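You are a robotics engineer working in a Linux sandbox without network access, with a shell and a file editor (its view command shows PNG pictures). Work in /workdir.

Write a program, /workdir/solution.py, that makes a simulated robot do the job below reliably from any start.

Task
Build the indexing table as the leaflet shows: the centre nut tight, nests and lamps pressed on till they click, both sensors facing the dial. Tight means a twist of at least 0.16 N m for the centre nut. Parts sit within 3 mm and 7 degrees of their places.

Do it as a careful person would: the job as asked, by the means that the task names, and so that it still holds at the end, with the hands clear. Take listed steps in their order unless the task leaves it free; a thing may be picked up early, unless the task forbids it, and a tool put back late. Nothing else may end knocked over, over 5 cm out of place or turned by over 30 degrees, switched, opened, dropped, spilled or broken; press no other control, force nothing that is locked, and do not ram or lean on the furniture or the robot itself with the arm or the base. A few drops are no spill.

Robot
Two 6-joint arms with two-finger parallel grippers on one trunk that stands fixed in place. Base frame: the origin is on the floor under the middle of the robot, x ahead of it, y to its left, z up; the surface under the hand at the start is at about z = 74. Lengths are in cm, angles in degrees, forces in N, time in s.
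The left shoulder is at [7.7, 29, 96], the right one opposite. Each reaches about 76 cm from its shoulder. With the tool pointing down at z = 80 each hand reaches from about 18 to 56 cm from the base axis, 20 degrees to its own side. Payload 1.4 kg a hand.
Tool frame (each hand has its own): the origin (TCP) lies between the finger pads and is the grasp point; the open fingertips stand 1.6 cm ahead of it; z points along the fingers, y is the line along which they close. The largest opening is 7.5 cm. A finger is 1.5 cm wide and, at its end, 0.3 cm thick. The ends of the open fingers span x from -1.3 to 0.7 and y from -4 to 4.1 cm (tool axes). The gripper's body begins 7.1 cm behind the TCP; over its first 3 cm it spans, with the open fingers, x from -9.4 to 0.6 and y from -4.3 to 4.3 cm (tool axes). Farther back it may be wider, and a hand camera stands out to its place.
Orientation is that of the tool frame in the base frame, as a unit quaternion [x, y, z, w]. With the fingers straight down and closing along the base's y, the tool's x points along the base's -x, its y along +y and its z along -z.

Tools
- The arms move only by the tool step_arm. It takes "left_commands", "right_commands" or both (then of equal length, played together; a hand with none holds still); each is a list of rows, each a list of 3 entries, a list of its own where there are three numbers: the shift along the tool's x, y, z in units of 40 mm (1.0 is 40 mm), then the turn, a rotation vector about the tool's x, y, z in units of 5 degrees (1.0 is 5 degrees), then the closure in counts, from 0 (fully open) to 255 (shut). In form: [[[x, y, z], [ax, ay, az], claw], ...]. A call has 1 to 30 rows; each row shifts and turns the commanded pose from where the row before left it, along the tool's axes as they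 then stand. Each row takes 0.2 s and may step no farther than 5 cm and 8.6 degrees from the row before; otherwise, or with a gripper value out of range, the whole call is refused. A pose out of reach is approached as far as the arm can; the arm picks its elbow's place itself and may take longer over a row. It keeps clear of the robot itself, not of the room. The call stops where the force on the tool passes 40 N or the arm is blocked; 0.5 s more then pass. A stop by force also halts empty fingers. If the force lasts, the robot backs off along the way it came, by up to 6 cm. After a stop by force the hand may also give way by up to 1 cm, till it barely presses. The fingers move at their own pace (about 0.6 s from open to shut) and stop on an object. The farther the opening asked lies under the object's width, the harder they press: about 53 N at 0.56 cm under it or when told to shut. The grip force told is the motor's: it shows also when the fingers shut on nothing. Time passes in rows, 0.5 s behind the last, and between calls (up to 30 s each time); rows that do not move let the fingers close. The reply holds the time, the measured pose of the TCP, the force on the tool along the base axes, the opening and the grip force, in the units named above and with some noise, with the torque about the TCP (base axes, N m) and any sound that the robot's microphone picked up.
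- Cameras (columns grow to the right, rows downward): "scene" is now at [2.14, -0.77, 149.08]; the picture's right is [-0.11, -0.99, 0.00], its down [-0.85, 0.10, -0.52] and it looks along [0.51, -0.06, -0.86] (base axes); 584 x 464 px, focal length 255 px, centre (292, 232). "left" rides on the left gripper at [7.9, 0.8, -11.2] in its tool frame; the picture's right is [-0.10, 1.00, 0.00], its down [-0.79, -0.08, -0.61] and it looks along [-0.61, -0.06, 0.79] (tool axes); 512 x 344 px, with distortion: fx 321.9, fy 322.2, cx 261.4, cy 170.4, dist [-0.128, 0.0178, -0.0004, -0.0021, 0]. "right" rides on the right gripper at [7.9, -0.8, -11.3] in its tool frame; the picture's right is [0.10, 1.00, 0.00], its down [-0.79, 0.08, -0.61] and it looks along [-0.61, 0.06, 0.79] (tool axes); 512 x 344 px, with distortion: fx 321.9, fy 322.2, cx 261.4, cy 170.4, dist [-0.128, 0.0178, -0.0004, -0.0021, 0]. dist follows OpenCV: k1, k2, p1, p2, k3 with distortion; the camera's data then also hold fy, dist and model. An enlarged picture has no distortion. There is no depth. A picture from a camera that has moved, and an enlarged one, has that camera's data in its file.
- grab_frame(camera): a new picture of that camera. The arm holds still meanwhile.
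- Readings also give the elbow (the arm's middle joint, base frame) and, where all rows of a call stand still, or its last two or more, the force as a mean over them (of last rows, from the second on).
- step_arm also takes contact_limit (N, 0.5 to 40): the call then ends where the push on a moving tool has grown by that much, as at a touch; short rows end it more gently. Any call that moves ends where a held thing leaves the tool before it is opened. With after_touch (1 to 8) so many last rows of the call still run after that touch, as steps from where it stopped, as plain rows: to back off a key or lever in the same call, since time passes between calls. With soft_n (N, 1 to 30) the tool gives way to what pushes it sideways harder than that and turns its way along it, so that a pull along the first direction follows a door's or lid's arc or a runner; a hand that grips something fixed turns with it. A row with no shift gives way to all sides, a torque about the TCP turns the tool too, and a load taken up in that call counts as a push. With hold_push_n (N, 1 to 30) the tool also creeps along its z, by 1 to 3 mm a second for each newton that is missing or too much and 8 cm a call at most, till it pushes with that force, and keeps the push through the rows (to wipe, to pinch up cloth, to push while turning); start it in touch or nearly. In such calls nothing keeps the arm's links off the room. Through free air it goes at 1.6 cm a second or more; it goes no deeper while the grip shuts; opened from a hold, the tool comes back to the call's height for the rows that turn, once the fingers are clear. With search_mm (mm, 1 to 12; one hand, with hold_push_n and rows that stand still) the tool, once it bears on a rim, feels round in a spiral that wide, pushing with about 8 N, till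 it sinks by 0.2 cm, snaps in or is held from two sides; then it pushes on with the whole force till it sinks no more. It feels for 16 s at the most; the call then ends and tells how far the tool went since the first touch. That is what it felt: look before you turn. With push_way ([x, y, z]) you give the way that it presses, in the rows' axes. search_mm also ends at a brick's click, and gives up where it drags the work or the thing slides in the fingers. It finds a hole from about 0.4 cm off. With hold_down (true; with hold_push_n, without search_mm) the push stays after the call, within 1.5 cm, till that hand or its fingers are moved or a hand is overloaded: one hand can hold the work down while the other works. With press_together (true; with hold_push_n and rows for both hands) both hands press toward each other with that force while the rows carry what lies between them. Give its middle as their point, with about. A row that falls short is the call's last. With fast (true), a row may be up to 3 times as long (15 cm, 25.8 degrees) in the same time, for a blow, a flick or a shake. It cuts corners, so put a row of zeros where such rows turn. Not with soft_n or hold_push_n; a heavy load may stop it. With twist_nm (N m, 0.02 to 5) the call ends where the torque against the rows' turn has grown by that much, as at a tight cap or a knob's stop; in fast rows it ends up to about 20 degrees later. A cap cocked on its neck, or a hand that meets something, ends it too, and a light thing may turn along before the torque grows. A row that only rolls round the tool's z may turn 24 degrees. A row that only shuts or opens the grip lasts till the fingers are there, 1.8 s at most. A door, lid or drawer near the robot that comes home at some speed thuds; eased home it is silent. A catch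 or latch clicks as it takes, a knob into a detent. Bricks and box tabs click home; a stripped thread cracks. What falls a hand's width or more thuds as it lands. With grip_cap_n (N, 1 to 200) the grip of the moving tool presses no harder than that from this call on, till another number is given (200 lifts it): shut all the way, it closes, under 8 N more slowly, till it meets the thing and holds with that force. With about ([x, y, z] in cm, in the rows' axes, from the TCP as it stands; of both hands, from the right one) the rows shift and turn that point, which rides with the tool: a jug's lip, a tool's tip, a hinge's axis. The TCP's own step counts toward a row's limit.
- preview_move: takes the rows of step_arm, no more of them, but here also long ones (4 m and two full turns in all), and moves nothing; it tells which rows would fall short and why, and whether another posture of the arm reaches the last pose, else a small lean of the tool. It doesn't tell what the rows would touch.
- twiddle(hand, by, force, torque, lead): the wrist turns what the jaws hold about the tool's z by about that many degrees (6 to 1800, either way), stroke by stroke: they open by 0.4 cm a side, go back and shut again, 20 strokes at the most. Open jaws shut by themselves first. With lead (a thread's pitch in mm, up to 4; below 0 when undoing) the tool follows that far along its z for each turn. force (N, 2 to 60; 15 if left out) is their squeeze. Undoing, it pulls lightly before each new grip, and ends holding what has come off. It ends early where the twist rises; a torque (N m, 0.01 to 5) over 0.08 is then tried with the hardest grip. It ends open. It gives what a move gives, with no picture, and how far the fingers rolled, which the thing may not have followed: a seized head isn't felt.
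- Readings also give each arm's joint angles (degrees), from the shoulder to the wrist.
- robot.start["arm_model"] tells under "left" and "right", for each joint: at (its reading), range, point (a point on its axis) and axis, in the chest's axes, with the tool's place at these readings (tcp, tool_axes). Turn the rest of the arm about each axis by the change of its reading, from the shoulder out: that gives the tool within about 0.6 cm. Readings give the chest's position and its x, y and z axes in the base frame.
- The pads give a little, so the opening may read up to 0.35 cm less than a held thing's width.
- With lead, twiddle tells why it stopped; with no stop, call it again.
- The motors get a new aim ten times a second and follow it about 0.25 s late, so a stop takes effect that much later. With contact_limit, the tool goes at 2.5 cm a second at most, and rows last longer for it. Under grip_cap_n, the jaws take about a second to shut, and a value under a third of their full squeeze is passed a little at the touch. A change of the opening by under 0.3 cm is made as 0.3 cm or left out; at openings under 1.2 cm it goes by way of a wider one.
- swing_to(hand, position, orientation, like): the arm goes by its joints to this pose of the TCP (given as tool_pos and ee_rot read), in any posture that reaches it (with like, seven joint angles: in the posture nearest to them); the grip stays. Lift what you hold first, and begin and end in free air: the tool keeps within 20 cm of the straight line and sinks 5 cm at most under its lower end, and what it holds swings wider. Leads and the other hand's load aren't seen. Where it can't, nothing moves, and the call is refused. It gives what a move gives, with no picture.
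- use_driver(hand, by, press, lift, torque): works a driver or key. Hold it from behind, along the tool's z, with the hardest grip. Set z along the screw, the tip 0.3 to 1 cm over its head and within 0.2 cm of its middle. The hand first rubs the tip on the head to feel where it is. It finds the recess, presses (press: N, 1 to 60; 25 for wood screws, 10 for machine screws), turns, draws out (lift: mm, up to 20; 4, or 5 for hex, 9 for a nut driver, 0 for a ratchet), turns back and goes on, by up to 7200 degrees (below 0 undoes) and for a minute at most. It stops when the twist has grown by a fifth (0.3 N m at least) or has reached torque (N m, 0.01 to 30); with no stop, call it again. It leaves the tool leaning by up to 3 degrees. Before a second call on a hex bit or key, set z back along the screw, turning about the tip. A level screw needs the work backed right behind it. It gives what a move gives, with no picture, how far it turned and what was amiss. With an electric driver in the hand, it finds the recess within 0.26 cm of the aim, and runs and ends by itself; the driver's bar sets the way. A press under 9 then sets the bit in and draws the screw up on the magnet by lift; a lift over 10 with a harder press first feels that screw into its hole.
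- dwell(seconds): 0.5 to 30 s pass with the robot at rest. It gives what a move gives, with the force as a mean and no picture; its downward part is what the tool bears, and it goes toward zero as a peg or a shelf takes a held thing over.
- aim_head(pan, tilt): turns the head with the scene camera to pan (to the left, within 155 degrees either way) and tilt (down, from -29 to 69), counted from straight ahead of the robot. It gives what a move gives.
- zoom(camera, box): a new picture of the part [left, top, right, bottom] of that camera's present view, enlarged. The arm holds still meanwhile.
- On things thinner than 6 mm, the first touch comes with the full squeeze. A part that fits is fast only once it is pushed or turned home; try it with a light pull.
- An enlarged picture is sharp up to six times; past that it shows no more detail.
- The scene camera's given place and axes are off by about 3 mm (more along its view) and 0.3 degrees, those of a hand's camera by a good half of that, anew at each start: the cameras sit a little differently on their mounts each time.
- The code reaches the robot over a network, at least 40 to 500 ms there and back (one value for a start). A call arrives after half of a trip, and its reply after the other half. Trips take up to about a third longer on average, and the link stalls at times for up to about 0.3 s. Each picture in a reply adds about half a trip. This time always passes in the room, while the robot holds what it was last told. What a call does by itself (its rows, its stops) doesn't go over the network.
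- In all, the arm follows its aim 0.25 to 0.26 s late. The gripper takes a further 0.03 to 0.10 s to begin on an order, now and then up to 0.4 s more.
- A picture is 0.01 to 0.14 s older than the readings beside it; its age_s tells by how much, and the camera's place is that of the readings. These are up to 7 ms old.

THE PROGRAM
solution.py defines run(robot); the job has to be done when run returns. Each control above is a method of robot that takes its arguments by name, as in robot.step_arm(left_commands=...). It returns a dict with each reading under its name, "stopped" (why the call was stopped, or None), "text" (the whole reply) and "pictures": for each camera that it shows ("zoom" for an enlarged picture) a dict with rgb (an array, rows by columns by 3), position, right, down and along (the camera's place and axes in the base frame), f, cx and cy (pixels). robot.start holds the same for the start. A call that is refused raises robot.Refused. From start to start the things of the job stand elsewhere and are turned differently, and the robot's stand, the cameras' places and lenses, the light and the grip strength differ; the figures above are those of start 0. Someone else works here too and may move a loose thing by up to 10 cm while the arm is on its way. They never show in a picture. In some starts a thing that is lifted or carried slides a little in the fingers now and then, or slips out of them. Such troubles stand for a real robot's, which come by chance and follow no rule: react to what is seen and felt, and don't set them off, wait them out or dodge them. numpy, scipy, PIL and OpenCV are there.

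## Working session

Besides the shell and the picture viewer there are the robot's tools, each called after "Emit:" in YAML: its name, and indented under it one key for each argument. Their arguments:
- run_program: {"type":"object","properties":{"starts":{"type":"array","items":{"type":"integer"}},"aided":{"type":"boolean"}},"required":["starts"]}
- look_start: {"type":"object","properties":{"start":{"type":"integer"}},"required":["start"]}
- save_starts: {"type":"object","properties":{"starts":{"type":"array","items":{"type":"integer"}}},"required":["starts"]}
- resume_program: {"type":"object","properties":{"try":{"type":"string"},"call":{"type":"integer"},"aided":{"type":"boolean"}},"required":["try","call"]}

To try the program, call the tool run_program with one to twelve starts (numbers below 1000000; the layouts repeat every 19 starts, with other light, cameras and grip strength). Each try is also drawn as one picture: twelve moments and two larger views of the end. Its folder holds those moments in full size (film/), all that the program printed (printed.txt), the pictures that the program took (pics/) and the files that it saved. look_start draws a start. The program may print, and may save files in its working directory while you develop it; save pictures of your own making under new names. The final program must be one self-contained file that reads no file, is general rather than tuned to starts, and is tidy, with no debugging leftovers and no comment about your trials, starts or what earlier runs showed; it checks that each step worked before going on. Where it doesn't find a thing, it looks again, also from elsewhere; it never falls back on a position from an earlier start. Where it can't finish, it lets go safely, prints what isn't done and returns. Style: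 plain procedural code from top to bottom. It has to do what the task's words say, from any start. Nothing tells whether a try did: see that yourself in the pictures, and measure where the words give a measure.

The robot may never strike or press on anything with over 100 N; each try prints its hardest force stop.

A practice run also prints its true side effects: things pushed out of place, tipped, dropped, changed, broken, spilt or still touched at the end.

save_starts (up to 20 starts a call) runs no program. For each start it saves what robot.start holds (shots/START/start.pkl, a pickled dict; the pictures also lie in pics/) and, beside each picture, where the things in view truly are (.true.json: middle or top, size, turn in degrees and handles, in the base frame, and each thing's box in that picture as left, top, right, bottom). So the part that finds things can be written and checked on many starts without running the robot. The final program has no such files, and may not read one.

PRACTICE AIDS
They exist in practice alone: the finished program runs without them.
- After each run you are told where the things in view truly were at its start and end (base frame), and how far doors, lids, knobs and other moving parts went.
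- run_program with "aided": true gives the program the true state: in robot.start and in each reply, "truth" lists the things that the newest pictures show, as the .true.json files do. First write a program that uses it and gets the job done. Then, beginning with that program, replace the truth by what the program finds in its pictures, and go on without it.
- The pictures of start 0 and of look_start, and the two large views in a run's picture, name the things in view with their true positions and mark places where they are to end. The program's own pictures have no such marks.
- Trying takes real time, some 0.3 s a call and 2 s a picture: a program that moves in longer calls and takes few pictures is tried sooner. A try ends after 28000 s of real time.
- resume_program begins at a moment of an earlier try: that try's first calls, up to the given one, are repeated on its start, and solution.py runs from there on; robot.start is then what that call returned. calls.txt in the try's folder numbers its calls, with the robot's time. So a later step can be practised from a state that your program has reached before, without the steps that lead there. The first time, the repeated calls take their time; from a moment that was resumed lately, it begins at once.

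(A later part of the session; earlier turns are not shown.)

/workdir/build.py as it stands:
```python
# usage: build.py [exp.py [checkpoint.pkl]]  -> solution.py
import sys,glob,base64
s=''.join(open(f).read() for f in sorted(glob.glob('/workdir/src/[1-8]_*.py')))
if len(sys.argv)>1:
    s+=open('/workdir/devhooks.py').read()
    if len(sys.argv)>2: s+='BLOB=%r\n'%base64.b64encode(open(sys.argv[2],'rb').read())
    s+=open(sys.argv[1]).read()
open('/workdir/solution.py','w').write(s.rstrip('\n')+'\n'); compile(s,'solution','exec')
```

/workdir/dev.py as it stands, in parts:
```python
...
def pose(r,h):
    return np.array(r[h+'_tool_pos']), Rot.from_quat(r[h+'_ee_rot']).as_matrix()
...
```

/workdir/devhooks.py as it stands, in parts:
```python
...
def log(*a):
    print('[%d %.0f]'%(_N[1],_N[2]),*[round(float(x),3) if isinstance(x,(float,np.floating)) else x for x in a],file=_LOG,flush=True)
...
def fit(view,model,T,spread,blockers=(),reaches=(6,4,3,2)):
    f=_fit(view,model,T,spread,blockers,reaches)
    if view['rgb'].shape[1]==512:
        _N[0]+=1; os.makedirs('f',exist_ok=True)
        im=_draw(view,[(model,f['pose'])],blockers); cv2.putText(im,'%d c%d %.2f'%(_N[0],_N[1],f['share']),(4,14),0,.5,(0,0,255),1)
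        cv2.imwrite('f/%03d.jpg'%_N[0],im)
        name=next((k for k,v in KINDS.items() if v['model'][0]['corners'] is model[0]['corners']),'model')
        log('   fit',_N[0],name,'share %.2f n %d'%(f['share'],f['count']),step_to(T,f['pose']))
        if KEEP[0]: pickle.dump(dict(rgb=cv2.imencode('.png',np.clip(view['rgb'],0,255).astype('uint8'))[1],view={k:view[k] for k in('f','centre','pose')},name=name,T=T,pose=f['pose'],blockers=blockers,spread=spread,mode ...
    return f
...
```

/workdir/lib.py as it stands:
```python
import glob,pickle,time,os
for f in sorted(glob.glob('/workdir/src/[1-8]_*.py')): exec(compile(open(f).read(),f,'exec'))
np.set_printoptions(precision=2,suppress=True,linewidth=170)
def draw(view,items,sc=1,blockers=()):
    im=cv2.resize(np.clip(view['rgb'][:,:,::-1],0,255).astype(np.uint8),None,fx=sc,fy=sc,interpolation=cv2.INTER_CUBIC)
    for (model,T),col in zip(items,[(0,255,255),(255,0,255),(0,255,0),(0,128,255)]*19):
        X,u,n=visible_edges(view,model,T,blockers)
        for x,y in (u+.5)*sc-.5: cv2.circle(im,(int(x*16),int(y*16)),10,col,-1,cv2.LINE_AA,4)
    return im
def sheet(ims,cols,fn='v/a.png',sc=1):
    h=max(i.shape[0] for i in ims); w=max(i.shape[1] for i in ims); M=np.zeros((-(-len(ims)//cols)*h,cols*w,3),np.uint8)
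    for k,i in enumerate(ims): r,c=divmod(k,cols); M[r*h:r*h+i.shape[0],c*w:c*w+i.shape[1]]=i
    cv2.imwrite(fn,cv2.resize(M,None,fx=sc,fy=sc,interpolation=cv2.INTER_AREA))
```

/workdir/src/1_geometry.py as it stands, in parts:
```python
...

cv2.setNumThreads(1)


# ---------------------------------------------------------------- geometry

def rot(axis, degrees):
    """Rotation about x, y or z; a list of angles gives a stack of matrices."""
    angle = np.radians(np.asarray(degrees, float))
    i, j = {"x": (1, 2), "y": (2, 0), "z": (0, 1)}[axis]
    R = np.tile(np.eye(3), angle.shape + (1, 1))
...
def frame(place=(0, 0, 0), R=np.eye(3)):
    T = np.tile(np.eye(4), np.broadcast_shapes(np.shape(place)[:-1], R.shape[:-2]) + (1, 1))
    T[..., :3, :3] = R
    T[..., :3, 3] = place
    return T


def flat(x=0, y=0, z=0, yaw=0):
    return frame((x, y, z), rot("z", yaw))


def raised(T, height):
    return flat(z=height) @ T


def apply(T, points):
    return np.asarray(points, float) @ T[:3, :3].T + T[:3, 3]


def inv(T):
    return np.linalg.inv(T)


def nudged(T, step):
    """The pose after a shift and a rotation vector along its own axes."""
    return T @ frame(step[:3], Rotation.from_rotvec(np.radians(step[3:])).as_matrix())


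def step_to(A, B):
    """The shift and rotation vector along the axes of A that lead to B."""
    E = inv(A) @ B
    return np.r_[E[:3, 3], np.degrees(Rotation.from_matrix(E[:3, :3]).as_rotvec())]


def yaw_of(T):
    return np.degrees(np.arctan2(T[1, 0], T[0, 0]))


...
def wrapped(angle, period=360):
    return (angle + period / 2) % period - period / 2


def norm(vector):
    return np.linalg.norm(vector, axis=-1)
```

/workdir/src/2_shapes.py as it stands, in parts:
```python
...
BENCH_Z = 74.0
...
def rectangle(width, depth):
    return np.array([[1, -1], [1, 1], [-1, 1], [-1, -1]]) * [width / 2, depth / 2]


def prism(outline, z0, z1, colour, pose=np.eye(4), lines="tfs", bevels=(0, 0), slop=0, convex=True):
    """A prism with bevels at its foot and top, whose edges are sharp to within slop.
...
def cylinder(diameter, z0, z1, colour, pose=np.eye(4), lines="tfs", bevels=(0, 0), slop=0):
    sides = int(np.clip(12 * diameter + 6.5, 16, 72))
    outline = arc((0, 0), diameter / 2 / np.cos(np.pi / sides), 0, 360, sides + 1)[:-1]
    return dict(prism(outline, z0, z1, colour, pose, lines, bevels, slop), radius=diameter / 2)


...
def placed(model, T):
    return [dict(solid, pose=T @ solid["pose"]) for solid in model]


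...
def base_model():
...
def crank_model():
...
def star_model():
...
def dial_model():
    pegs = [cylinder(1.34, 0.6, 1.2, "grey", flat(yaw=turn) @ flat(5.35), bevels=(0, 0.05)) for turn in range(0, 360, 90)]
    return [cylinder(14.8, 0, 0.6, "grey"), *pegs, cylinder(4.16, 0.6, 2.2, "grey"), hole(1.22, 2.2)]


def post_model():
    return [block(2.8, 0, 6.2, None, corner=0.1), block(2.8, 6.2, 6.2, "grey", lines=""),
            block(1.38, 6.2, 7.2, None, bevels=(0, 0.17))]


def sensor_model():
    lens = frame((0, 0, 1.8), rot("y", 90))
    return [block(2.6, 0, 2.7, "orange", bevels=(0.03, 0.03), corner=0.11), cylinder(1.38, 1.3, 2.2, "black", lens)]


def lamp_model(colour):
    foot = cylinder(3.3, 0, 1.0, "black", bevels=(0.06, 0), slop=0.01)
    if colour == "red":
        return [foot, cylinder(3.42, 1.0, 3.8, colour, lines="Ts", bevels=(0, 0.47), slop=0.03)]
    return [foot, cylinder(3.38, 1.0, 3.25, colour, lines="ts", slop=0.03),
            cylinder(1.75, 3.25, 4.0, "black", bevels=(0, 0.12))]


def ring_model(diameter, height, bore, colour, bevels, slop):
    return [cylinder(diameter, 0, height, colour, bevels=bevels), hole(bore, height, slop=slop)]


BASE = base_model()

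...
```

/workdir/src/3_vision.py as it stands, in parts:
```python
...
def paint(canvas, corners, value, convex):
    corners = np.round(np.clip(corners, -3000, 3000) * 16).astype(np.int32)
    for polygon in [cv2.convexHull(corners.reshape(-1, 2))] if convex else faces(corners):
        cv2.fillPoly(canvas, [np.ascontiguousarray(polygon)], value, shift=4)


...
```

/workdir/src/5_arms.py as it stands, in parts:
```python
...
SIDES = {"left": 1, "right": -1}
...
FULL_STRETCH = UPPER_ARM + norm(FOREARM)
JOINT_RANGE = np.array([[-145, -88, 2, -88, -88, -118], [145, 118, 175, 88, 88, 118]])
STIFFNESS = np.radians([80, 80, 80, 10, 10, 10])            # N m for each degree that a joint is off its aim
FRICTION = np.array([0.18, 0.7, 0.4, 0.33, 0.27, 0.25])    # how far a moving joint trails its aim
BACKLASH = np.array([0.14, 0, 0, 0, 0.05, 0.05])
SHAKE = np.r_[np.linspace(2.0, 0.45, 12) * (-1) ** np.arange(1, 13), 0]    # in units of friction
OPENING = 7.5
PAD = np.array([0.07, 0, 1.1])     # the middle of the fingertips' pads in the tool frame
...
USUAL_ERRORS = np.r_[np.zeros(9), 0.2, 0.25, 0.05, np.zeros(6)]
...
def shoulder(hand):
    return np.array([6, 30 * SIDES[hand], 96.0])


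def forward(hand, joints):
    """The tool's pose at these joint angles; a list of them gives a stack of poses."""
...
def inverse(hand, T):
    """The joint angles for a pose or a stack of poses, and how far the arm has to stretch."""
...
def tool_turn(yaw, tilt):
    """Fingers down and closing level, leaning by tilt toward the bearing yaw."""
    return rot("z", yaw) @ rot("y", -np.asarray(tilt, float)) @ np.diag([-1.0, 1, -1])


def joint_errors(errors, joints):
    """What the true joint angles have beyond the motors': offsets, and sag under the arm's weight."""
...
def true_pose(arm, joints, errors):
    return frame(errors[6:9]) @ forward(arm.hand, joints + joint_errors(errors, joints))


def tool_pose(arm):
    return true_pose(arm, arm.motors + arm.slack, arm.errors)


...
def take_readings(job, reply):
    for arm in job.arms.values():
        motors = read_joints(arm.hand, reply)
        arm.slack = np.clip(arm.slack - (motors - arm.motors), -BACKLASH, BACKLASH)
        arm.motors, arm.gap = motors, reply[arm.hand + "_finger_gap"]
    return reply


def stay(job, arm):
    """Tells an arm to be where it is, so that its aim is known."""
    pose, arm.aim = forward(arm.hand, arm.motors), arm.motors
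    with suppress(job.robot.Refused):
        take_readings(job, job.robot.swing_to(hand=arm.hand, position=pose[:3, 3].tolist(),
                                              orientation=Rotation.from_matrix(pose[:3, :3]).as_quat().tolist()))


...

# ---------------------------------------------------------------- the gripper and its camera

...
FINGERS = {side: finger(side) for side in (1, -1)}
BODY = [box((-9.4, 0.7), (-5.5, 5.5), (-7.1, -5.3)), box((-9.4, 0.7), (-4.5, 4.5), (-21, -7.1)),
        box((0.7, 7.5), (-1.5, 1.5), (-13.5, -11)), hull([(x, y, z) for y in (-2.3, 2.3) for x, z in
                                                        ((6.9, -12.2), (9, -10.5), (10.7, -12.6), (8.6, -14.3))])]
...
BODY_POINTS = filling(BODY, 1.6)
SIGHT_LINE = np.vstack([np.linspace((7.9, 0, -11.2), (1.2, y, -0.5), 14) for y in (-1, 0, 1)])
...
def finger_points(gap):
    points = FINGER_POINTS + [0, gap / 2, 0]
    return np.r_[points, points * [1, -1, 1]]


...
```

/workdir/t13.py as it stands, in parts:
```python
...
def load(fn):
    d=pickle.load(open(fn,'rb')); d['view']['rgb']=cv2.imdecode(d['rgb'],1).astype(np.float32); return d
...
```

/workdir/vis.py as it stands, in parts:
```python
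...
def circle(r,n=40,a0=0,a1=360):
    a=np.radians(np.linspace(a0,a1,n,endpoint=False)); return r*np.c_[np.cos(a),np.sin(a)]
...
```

```bash
cd /workdir
python3 - <<'EOF'
s=open('src/5_arms.py').read()
a=s.index('def stay(job, arm):'); b=s.index('# ---------------------------------------------------------------- the gripper and its camera')
new='''def bearing(arm, joints, push=0.0):
    """How far aims must lie off these joint angles to carry the load and press it down by so many newtons."""
    weight, point = (0, PAD) if arm.load is None else (KINDS[arm.load.kind]["weight"], arm.hold[:3, 3])
    here, *others = [forward(arm.hand, joints + turn)[..., 2, :] @ np.r_[point, 1]
                     for turn in np.vstack([np.zeros(6), 0.01 * np.eye(6)])]
    levers = (np.stack(others, -1) - here[..., None]) / 100 / np.radians(0.01)
    return arm.droop + (weight - push) * levers / STIFFNESS


def stay(job, arm):
    """Tells an arm to be where it is, so that its aim is known."""
    aim = arm.motors + bearing(arm, arm.motors)
    pose, arm.aim = forward(arm.hand, aim), arm.motors
    with suppress(job.robot.Refused):
        take_readings(job, job.robot.swing_to(hand=arm.hand, position=pose[:3, 3].tolist(),
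                                              orientation=Rotation.from_matrix(pose[:3, :3]).as_quat().tolist()))
        arm.aim = aim


def play(job, arm, aims, **options):
    """Plays rows through these joint angles, until they end or are stopped."""
    closure, rows = int(round(255 * (1 - arm.asked_gap / OPENING))), []
    for aim in aims:
        step = step_to(*forward(arm.hand, [arm.aim, aim]))
        count = int(max(norm(step[:3]) / 4.6, norm(step[3:]) / 8)) + 1
        poses = forward(arm.hand, np.linspace(arm.aim, aim, count + 1))
        rows += [[(step[:3] / 4).tolist(), (step[3:] / 5).tolist(), closure] for step in map(step_to, poses, poses[1:])]
        arm.aim = aim
    for first in range(0, len(rows), 30):
        reply = take_readings(job, job.robot.step_arm(**{arm.hand + "_commands": rows[first:first + 30]}, **options))
        if reply["stopped"]:
            slipped = "left the tool" in reply["stopped"]
            if slipped:
                arm.load = None
            stay(job, arm)
            require(not slipped, "it slipped out of the fingers")
            break
    return reply


def paced(arm, aims, pace):
    """Aims along the same way, at most pace apart, with a soft start and end."""
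    aims = np.vstack([arm.aim, aims])
    poses = forward(arm.hand, aims)
    steps = np.array(list(map(step_to, poses, poses[1:])))
    effort = np.r_[0, np.cumsum(np.maximum(norm(steps[:, :3]) / pace, norm(steps[:, 3:]) / 7.5) + 1e-6)]
    count = int(np.ceil(effort[-1])) + 1
    speed = np.minimum(np.minimum(np.arange(count), np.arange(count)[::-1]) + 1, 2.0)
    marks = np.cumsum(speed) / speed.sum() * effort[-1]
    return np.array([np.interp(marks, effort, angles) for angles in aims.T]).T


def wanted_angles(arm, poses):
    """Where the motors would have to stand for these poses of the true tool, and the arm's stretch."""
    joints, stretch = inverse(arm.hand, frame(-arm.errors[6:9]) @ np.array(poses))
    return joints - joint_errors(arm.errors, joints), stretch


def motor_angles(arm, poses):
    return np.clip(wanted_angles(arm, poses)[0], *(JOINT_RANGE + [[1], [-1]]))


def leading(arm, poses, push=0.0):
    """Aims that lead the true tool through poses, ahead of each joint by its friction."""
    goals = motor_angles(arm, poses)
    reached, way, aims = arm.motors + arm.slack, np.zeros(6), []
    for goal in goals:
        moving = np.abs(goal - reached) > 0.05
        reached, way = np.where(moving, goal, reached), np.where(moving, np.sign(goal - reached), way)
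        aims.append(reached + way * (FRICTION + BACKLASH))
    return aims + bearing(arm, goals, push)


def follow(job, arm, poses, pace=4.0):
    require(not play(job, arm, paced(arm, leading(arm, poses), pace))["stopped"], "the arm met something")


def line(start, end):
    """Poses on the straight way to end, about a centimetre apart."""
    step = step_to(start, end)
    count = int(max(norm(step[:3]), norm(step[3:]) / 4)) + 1
    return [nudged(start, step * share) for share in np.arange(1, count + 1) / count]


def move(job, arm, goal, pace=2.0):
    follow(job, arm, line(tool_pose(arm), goal), pace)


def settle(job, arm, goal, learning=0.0):
    """Moves to a near pose, where a fading shake frees the joints of their friction and play.

    In free air, a share of what the joints then rest off their goal is learnt as their droop.
    """
    joints = motor_angles(arm, goal)
    shake = SHAKE[:, None] * (FRICTION + BACKLASH) * [1, 1, 1, -1, 1, 1]
    play(job, arm, np.r_[paced(arm, leading(arm, line(tool_pose(arm), goal)), 1.5), joints + bearing(arm, joints) + shake])
    arm.slack = np.zeros(6)
    arm.droop = arm.droop + learning * np.clip(joints - arm.motors, -0.7, 0.7)


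def lower(job, arm, goal, push):
    """A short, slow move that ends pressing down by so many newtons."""
    joints = motor_angles(arm, goal)
    lead = np.clip((joints - arm.motors) / 0.15, -1, 1) * (FRICTION + BACKLASH)
    going = np.linspace(arm.motors, joints, 6)[1:] + lead + bearing(arm, joints)
    play(job, arm, np.r_[going, np.linspace(going[-1], joints + bearing(arm, joints, push), 4)[1:]])


def press(job, arm, joints, push):
    """Presses down by so many newtons from these joint angles; tells whether something clicked."""
    return bool(play(job, arm, paced(arm, [joints + bearing(arm, joints, push)], 0.6)).get("heard"))


def set_gap(job, arm, gap, **options):
    arm.asked_gap = min(gap, OPENING)
    play(job, arm, [arm.aim], **options)


'''
open('src/5_arms.py','w').write(s[:a]+new+s[b:])

s=open('src/1_geometry.py').read()
s=s.replace('''cv2.setNumThreads(1)

''','''cv2.setNumThreads(1)


def require(condition, trouble):
    """Breaks off what is being done, so that the robot can look round and begin it again."""
    if not condition:
        raise RuntimeError(trouble)

''')
open('src/1_geometry.py','w').write(s)

s=open('src/2_shapes.py').read()
a=s.index('BASE = base_model()')
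s=s[:a]+'''def kind_of(model, width, tips, weight, turn=0, flats=0):
    """What is known of a kind of part.

    width: across it where it is gripped; tips: the usual and the greatest height of the fingertips
    over its foot; weight: in N; turn: the angle after which it looks the same again (0: it is round);
    flats: the angle between the ways in which the jaws can take it (0: any way).
    """
    corners = np.vstack([apply(solid["pose"], solid["corners"]).reshape(-1, 3) for solid in model])
    return SimpleNamespace(model=model, width=width, tips=tips, weight=weight, turn=turn, flats=flats,
                           corners=corners, height=corners[:, 2].max(), radius=norm(corners[:, :2]).max())


BASE = base_model()
KINDS = {
    "dial": kind_of(dial_model(), 4.16, (1.0, 1.4), 3.0, turn=90),
    "crank": kind_of(crank_model(), 2.56, (1.7, 2.0), 0.6, turn=360),
    "star wheel": kind_of(star_model(), 3.18, (1.2, 1.8), 0.6, turn=90),
    "post": kind_of(post_model(), 2.8, (4.3, 5.0), 1.0, turn=90, flats=90),
    "sensor": kind_of(sensor_model(), 2.6, (0.9, 1.8), 0.3, turn=360, flats=180),
    "green lamp": kind_of(lamp_model("green"), 3.35, (1.3, 2.5), 0.3),
    "red lamp": kind_of(lamp_model("red"), 3.35, (1.3, 2.6), 0.3),
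    "nest": kind_of([cylinder(3.8, 0, 1.9, "black", lines="Tfs", bevels=(0.05, 0.02))], 3.8, (0.65, 1.2), 0.2),
    "nut": kind_of(ring_model(3.0, 1.6, 0.88, "black", (0.05, 0.05), 0.05), 3.0, (0.55, 0.95), 0.2),
    **{shade + " workpiece": kind_of(ring_model(3.0, 2.4, 2.0, shade, (0.09, 0.04), 0), 3.0, (1.4, 1.7), 0.2)
       for shade in ("blue", "green", "yellow", "red")},
    "tall bush": kind_of(ring_model(2.8, 1.8, 1.35, "yellow", (0.03, 0.05), 0.06), 2.8, (0.6, 1.1), 0.3),
    "short bush": kind_of(ring_model(2.8, 1.2, 1.3, "white", (0.03, 0.03), 0.06), 2.8, (0.35, 0.6), 0.1),
}
'''
open('src/2_shapes.py','w').write(s)
import re,glob
for f in glob.glob('src/*.py')+['devhooks.py']:
    s=open(f).read()
    s=re.sub(r'(KINDS\[[\w.]+\])\["(\w+)"\]',r'\1.\2',s).replace("v['model'][0]","v.model[0]")
    open(f,'w').write(s)
EOF
cat > src/6_plan.py <<'EOF'

# ---------------------------------------------------------------- keeping clear and choosing grips

CELL = 0.25
GRID_CORNER = np.array([-20, -110.0])
GRID_SHAPE = (880, 520)
TILTS = np.r_[np.arange(-45, 51, 5), 52:65:2]
BEARINGS = np.arange(0, 360, 10)
JAW_PLAY = 1.6      # how much wider than a part the jaws stand while they go round it
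HOVER = 3.0
TALLEST = 7.2       # of the loose parts: an empty hand travels above them, wherever they stand


def solids_of(parts):
    return [solid for part in parts if part.pose is not None for solid in placed(KINDS[part.kind].model, part.pose)]


def scenery(job, *without):
    """The solids of the base plate and of all parts that lie somewhere."""
    return placed(BASE, job.base) + solids_of(part for part in job.parts if all(part is not other for other in without))


def height_map(job, solids):
    """The height over each cell of the bench of the leaflet and of these solids."""
    stairs = [prism(rectangle(2, 43), 0, min(3.4 * (i + 1), 27), None, flat(2 * i + 0.7)) for i in range(9)]
    shapes = [(apply(solid["pose"], solid["corners"]), solid["planes"] is not None)
              for solid in solids + placed(stairs, job.leaflet)]
    ground = np.full(GRID_SHAPE, BENCH_Z, np.float32)
    for corners, convex in sorted(shapes, key=lambda shape: shape[0][..., 2].max()):
        paint(ground, (corners[..., :2] - GRID_CORNER) / CELL, float(corners[..., 2].max()), convex)
    return ground


def widened(ground, margin):
    size = 2 * int(round(margin / CELL)) + 1
    return cv2.dilate(ground, cv2.getStructuringElement(cv2.MORPH_ELLIPSE, (size, size)))


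def grounds_of(job, solids):
    """Height maps of some solids with a tight, a roomy and a wide margin."""
    ground = height_map(job, solids)
    return [widened(ground, margin) for margin in (0.25, 0.9, 2.0)]


def headroom(ground, poses, points):
    """For each pose, the least height of the points over the ground."""
    world = (poses[:, :3, :3] @ points.T + poses[:, :3, 3:]).astype(np.float32)
    columns = np.clip((world[:, 0] - GRID_CORNER[0]) / CELL + 0.5, 0, GRID_SHAPE[1] - 1).astype(int)
    rows = np.clip((world[:, 1] - GRID_CORNER[1]) / CELL + 0.5, 0, GRID_SHAPE[0] - 1).astype(int)
    return (world[:, 2] - ground[rows, columns]).min(1)


def travel(job, arm, goal):
    """Takes the tool to a pose: straight up, across just over all that is in the way, straight down."""
    start = tool_pose(arm)
    ends = motor_angles(arm, [start, goal])
    poses = true_pose(arm, np.linspace(*ends, int(np.abs(ends[1] - ends[0]).max() / 1.5) + 2), arm.errors)
    points = np.r_[finger_points(arm.gap), finger_points(max(arm.gap, arm.asked_gap)), BODY_POINTS]
    ground = widened(height_map(job, scenery(job)), 2.5)
    if arm.load is None:
        ground = np.maximum(ground, BENCH_Z + TALLEST)
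    else:
        points = np.r_[points, apply(arm.hold, KINDS[arm.load.kind].corners)]
    lift = np.maximum(0, 2.2 - headroom(ground, poses, points))
    heights = maximum_filter1d(poses[:, 2, 3] + lift, 5, mode="nearest")
    poses[:, 2, 3] = np.minimum(np.maximum.accumulate(heights), np.maximum.accumulate(heights[::-1])[::-1])
    follow(job, arm, line(start, poses[0]) + list(poses) + line(poses[-1], goal), 4.0 if arm.load is None else 3.0)


def grips_of(kind):
    """Tool poses in a part's frame, by tilt and bearing; steep ones grip higher to spare the camera."""
    tilt, heading = np.meshgrid(TILTS, BEARINGS, indexing="ij")
    R = tool_turn(heading, tilt)
    pad = R @ PAD
    tips, camera = ((R @ solid["corners"].T)[..., 2, :].min(-1) for solid in (FINGERS[1], BODY[-1]))
    height = np.clip(0.8 + tips - camera, *KINDS[kind].tips) - tips
    return frame(np.stack([-pad[..., 0], -pad[..., 1], height], -1), R)


def strain(arm, poses):
    """A cost that grows toward the limits of the arm, and is infinite at them."""
    joints, stretch = wanted_angles(arm, poses)
    room = np.minimum(joints - JOINT_RANGE[0], JOINT_RANGE[1] - joints)
    room = np.c_[room - 4, (FULL_STRETCH - 0.15 - stretch) * 4]
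    return np.where(room.min(1) > 0, 1.5 * (np.maximum(0, 1 - room / 15) ** 2).sum(1), np.inf)


def pose_costs(arm, kind, poses, grounds, rise):
    """How awkward each tool pose is for gripping a part or letting it go, coming from so far above."""
    tilt = -np.degrees(np.arcsin(poses[:, 2, 0]))
    cost = np.maximum(strain(arm, poses), strain(arm, raised(poses, rise))) + (tilt / np.where(tilt < 0, 25, 45)) ** 2
    usable = np.flatnonzero(np.isfinite(cost))
    tight, roomy, wide = grounds
    fingers = np.r_[finger_points(KINDS[kind].width), finger_points(KINDS[kind].width + JAW_PLAY)]
    for ground, points, needed, penalty in ((tight, fingers, 0.05, np.inf), (roomy, BODY_POINTS, 0.3, np.inf),
                                            (roomy, fingers, 0.05, 0.6), (wide, BODY_POINTS, 0.7, 0.6),
                                            (wide, BODY_POINTS, 2.0, 0.4), (tight, SIGHT_LINE, 0, 1.5)):
        cost[usable[headroom(ground, poses[usable], points) < needed]] += penalty
    return cost


def grip_costs(arm, kind, pose, grounds, rise=HOVER):
    poses = (pose @ grips_of(kind)).reshape(-1, 4, 4)
    return pose_costs(arm, kind, poses, grounds, rise).reshape(len(TILTS), len(BEARINGS))


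def askew(kind, most=0):
    """For each bearing, a cost for how far the jaws stand off the part's flats."""
    flats = KINDS[kind].flats
    angle = np.abs(wrapped(BEARINGS, flats)) if flats else np.zeros(len(BEARINGS))
    return np.where(angle > most, np.inf, angle / 10)


def turns_of(kind):
    """The angles by which a part can be turned and look the same."""
    return np.arange(0, 360, KINDS[kind].turn or 10)


def onward_costs(kind, at_end):
    """For each grip, the least cost at the end of a carry, however the part is turned there."""
    return np.min([np.roll(at_end, turn // 10, 1) for turn in turns_of(kind)], 0)


def free_spots(job, part):
    """Clear places on the bench, near the robot, where a part can be put down and gripped anew."""
    radius = KINDS[part.kind].radius
    ground = height_map(job, scenery(job, part))
    room = cv2.distanceTransform((ground <= BENCH_Z).astype(np.uint8), cv2.DIST_L2, 5) * CELL - radius
    rows, columns = np.mgrid[0:GRID_SHAPE[0]:4, 0:GRID_SHAPE[1]:4].reshape(2, -1)
    spots = np.c_[np.c_[columns, rows] * CELL + GRID_CORNER, np.full(len(rows), BENCH_Z)]
    edge = (np.array([32.5, 65]) - np.abs(apply(inv(job.bench), spots)[:, :2])).min(1)
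    usable = (edge > radius + 2.5) & (room[rows, columns] > 1.5)
    spots, cramped = spots[usable], 4 * np.maximum(0, 5 - room[rows, columns][usable])
    left, right = (np.abs(norm(spots[:, :2] - shoulder(hand)[:2]) - 40) for hand in SIDES)
    chosen = []
    for away in (np.maximum(left, right), left, right, left, right):
        chosen.append(spots[(away + cramped).argmin()])
        cramped = cramped + 100 * (norm(spots - chosen[-1]) < 8)
    return chosen


def seat_costs(job, step, grounds):
    """For each hand, the cost of each grip for putting a step's part on its seat."""
    costs = {}
    for hand, arm in job.arms.items():
        cost = grip_costs(arm, step.kind, seat_of(job, step), grounds, step.rise + HOVER) + askew(step.kind)
        if step.fasten == "screw":
            cost = maximum_filter1d(cost, 11, axis=1, mode="wrap")
        costs[hand] = onward_costs(step.kind, cost)
    return costs


def plan_carry(job, part, step=None, solids=None):
    """Chooses a hand and a grip that take a part to a step's seat, or to a spot from where that works.

    Without a step it goes to a spot. The plan's cost is infinite where nothing works.
    """
    kind, grips, plans = part.kind, grips_of(part.kind), []
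    grounds = grounds_of(job, scenery(job, part) if solids is None else solids)
    lying = {hand: grip_costs(arm, kind, part.pose, grounds) for hand, arm in job.arms.items()}
    seated = seat_costs(job, step, grounds) if step else dict.fromkeys(SIDES, 0)

    def consider(hand, costs, spot):
        best = np.unravel_index(costs.argmin(), costs.shape)
        plans.append(SimpleNamespace(cost=costs[best], arm=job.arms[hand], part=part, grip=grips[best], spot=spot))

    for hand in SIDES:
        consider(hand, lying[hand] + askew(kind) + (seated[hand] if step else np.inf), None)
    for spot in free_spots(job, part) if min(plan.cost for plan in plans) > 2.5 else ():
        there = {hand: grip_costs(arm, kind, flat(*spot), grounds) for hand, arm in job.arms.items()}
        for yaw in BEARINGS[BEARINGS < (KINDS[kind].turn or 10)]:
            turned = {hand: np.roll(there[hand], -yaw // 10, 1) for hand in SIDES}
            onward = 1.5 + min((turned[hand] + askew(kind) + seated[hand]).min() for hand in SIDES)
            for hand in SIDES:
                consider(hand, lying[hand] + askew(kind, 30) + onward_costs(kind, turned[hand]) + onward, flat(*spot, yaw))
    return min(plans, key=lambda plan: plan.cost)


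def turn_costs(job, arm, place, turns, rise):
    """How awkward it is to set the held part at a place, for each of these turns."""
    poses = place @ frame(R=rot("z", turns)) @ inv(arm.hold)
    return pose_costs(arm, arm.load.kind, poses, grounds_of(job, scenery(job)), rise + HOVER)

EOF
cat > src/7_steps.py <<'EOF'

# ---------------------------------------------------------------- the steps of the leaflet

THREAD_LENGTH = 0.7
THREAD_PITCH = 0.125


def leaflet_steps():
    """Each step: the kind of part, the step that it sits on (None: the base plate), its pose on
    that, how far it slides down, and how it is fastened."""
    def step(name, kind, on, seat, rise, fasten=None):
        return SimpleNamespace(name=name, kind=kind, on=on, seat=seat, rise=rise, fasten=fasten, part=None, yaw=0.0)

    steps = [step("tall bush", "tall bush", None, flat(), 7.7),
             step("short bush", "short bush", None, flat(0, -7), 3.3),
             step("crank", "crank", None, flat(0, -7, 1.2, -90), 2.1),
             step("star wheel", "star wheel", None, flat(z=1.8), 5.9),
             step("dial", "dial", "star wheel", flat(z=2.6), 3.3),
             step("centre nut", "nut", None, flat(z=6.7), 1.0, "screw")]
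    stations = {"blue": 90, "green": 0, "yellow": -90, "red": 180}
    steps += [step("nest for " + shade, "nest", "dial", flat(yaw=yaw) @ flat(5.35, 0, 0.6), 0.6, "click")
              for shade, yaw in stations.items()]
    steps += [step(shade + " workpiece", shade + " workpiece", "nest for " + shade, flat(z=0.8), 1.1)
              for shade in stations]
    posts = {"far": flat(9.6, 0, 0, 180), "left": flat(0, 9.6, 0, -90)}
    steps += [step(side + " post", "post", None, seat, 1.5) for side, seat in posts.items()]
    steps += [step(side + " sensor", "sensor", side + " post", flat(z=6.2), 1.0) for side in posts]
    steps += [step("green lamp", "green lamp", None, flat(8.5, -12.5, 1.4), 0.7, "click"),
              step("red lamp", "red lamp", "green lamp", flat(z=3.25), 0.75, "click")]
    return {entry.name: entry for entry in steps}


def seat_of(job, step):
    """The pose that a step's part is to have; what it sits on may be turned within its play."""
    below = job.steps.get(step.on)
    return (seat_of(job, below) @ flat(yaw=below.yaw) if below else job.base) @ step.seat


def done_steps(job):
    return [step for step in job.steps.values() if step.part is not None]


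def loose_parts(job, kind=None):
    return [part for part in job.parts if kind in (None, part.kind) and part.pose is not None
            and all(part is not step.part for step in job.steps.values())]


def restack(job):
    for step in done_steps(job):
        step.part.pose = seat_of(job, step) @ flat(yaw=step.yaw)


def rides_on(job, step, carrier):
    return step is carrier or (step.on is not None and rides_on(job, job.steps[step.on], carrier))

EOF
cat > t5.py <<'EOF'
from lib import *
import sys,lib
def mkjob(s):
    L=pickle.load(open(f'shots/lay{s}.pkl','rb'))
    arms={h:SimpleNamespace(hand=h,errors=USUAL_ERRORS,load=None) for h in SIDES}
    return SimpleNamespace(base=L['base'],leaflet=L['leaflet'],bench=L['bench'],parts=[SimpleNamespace(kind=k,pose=T) for k,T in L['parts']],steps=leaflet_steps(),arms=arms)
if __name__=='__main__':
  for s in map(int,sys.argv[1:]):
    job=mkjob(s); t0=time.time(); out=[]
    for st in job.steps.values():
        txt=''
        for _ in range(3):
            pl=min((plan_carry(job,p,st) for p in loose_parts(job,st.kind)),key=lambda p:p.cost); part=pl.part
            if np.isinf(pl.cost): txt+='FAIL r=%.1f'%min(norm(part.pose[:2,3]-shoulder(h)[:2]) for h in SIDES); break
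            txt+=f'{pl.arm.hand[0]}{-np.degrees(np.arcsin(pl.grip[2,0])):.0f}'+('>' if pl.spot is not None else '')+f'({pl.cost:.1f})'
            if pl.spot is None: break
            part.pose=pl.spot
        st.part=part; restack(job)
        if '>' in txt or pl.cost>2: out.append(st.name+':'+txt)
    print(s,'%.0fs'%(time.time()-t0),' | '.join(out),flush=True)
EOF
(python3 t5.py 0 1 2 3 4 5 6 7 8 9 > /tmp/a.txt &  python3 t5.py 10 11 12 13 14 15 16 17 18 > /tmp/b.txt; wait); cat /tmp/a.txt /tmp/b.txt
```

```text
0 6s nest for red:l40(2.5) | far post:l30(3.3)
1 7s nest for red:l35(5.5) | far post:l20(2.0) | left post:l45(2.1) | far sensor:l20>(3.1)l25(1.2) | left sensor:l35>(5.6)l-0(0.6) | green lamp:l60(5.4)
2 7s nest for red:FAIL r=67.7 | yellow workpiece:r58(4.0) | far post:l-0>(6.3)r35(4.8) | far sensor:l-0>(4.4)r40(2.9) | left sensor:l50>(9.5)l25(1.4)
3 6s nest for red:r56(3.9) | far post:l25(2.8) | left sensor:l45>(4.9)l-0(0.6)
4 8s centre nut:r35(3.0) | nest for red:l50(2.6) | far post:l-0>(4.7)r30(3.2) | far sensor:l-0>(3.3)r35(1.8)
5 4s far post:l30(3.5) | green lamp:r45(2.0)
6 7s green workpiece:r45(2.1) | far post:l-0>(3.7)r25(2.2) | far sensor:l-0>(3.0)r30(1.5) | left sensor:l35>(3.9)l15(1.0) | green lamp:l60>(7.1)r-0(0.1)
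7 4s far post:l25(3.1) | far sensor:l30(3.0) | red lamp:r50(2.6)
8 4s centre nut:l56(5.9) | far post:l30(3.3) | red lamp:FAIL r=59.1
9 4s centre nut:l30(3.0) | far post:r35(4.1) | far sensor:l40(2.5) | left sensor:FAIL r=68.7 | green lamp:FAIL r=59.5
10 7s far post:l45>(7.5)l30(3.4) | left post:l45(2.2)
11 6s tall bush:l45(3.5) | far post:l30(3.4) | left sensor:l45(2.9)
12 8s tall bush:l15(2.2) | star wheel:l45(2.7) | nest for red:l45(3.3) | far post:l30(3.2) | left sensor:l52>(8.8)l5(0.6)
13 5s crank:r54(4.2) | yellow workpiece:r45(2.1) | far post:l25(2.1)
14 6s nest for red:l25(2.8) | blue workpiece:r45(2.0) | green workpiece:l45(4.4) | red workpiece:r45(2.4) | left sensor:l45(3.0)
15 5s far post:l30(3.4) | far sensor:l-5>(3.6)l35(1.9) | red lamp:r52(3.0)
16 7s nest for green:r45(2.6) | nest for red:FAIL r=71.3 | far post:l35(4.2) | left post:l64(6.3) | far sensor:l40(2.2) | left sensor:l40(2.4) | red lamp:FAIL r=74.1
17 5s centre nut:r35(4.0) | far post:l30(3.4) | far sensor:l20>(3.8)l35(1.9) | left sensor:l50>(5.9)l5(0.6)
18 5s nest for red:l35(2.3) | left post:l50(3.6) | far sensor:l30>(3.1)l10(0.7) | left sensor:l35(2.3)
```

```bash
cd /workdir && sed -i 's/kind_of(post_model(), 2.8, (4.3, 5.0)/kind_of(post_model(), 2.8, (4.8, 5.2)/' src/2_shapes.py && cat > t18.py <<'EOF'
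from t5 import *
ims=[]
for s in (1,2,6,8,9,16):
    job=mkjob(s); g=height_map(job,scenery(job))
    im=cv2.applyColorMap(np.clip((g-74)*28,0,255).astype('uint8'),cv2.COLORMAP_TURBO)
    P=lambda x,y:(int((x-GRID_CORNER[0])/CELL),int((y-GRID_CORNER[1])/CELL))
    for h in SIDES:
        for r in (50,60,70): cv2.circle(im,P(*shoulder(h)[:2]),int(r/CELL),(200,200,200),1)
    for p in job.parts:
        a=plan_carry(job,p); b=plan_carry(job,p,None,placed(BASE,job.base))
        r=min(norm(p.pose[:2,3]-shoulder(h)[:2]) for h in SIDES)
        if a.cost>4.2:
            print(s,p.kind,p.pose[:2,3],'r %.1f'%r,'now %.1f'%a.cost,a.arm.hand,'tilt %.0f'%-np.degrees(np.arcsin(a.grip[2,0])),'alone %.1f'%b.cost,'yaw %.0f'%yaw_of(p.pose))
            cv2.circle(im,P(*p.pose[:2,3]),14,(0,0,255) if np.isinf(a.cost) else (0,255,255),2)
    ims.append(np.ascontiguousarray(im[170:710,170:450].transpose(1,0,2)[::-1,::-1]))
sheet(ims,2,sc=1.3)
EOF
python3 t18.py
```

```text
1 sensor [54.68 55.66] r 55.0 now 5.0 left tilt 35 alone 5.0 yaw 112
1 nest [60.92  2.67] r 61.3 now 4.9 left tilt 30 alone 4.9 yaw 0
2 sensor [68.68  3.18] r 68.2 now inf left tilt -45 alone 8.1 yaw 166
2 nest [69.43 -6.34] r 67.7 now inf left tilt -45 alone inf yaw 0
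2 yellow workpiece [ 76.06 -35.56] r 70.3 now 6.6 right tilt 52 alone 5.6 yaw 0
8 nut [77.03 24.43] r 71.2 now inf left tilt -45 alone 7.8 yaw -0
9 sensor [67.88  0.22] r 68.7 now inf left tilt -45 alone inf yaw 164
9 green lamp [59.75 -4.47] r 59.5 now inf left tilt -45 alone inf yaw 0
16 post [71.07 51.48] r 68.5 now 6.6 left tilt 60 alone 6.6 yaw 61
16 red lamp [ 80.06 -26.57] r 74.1 now inf left tilt -45 alone inf yaw -0
16 nest [70.87 -0.5 ] r 71.3 now inf left tilt -45 alone inf yaw -0
```

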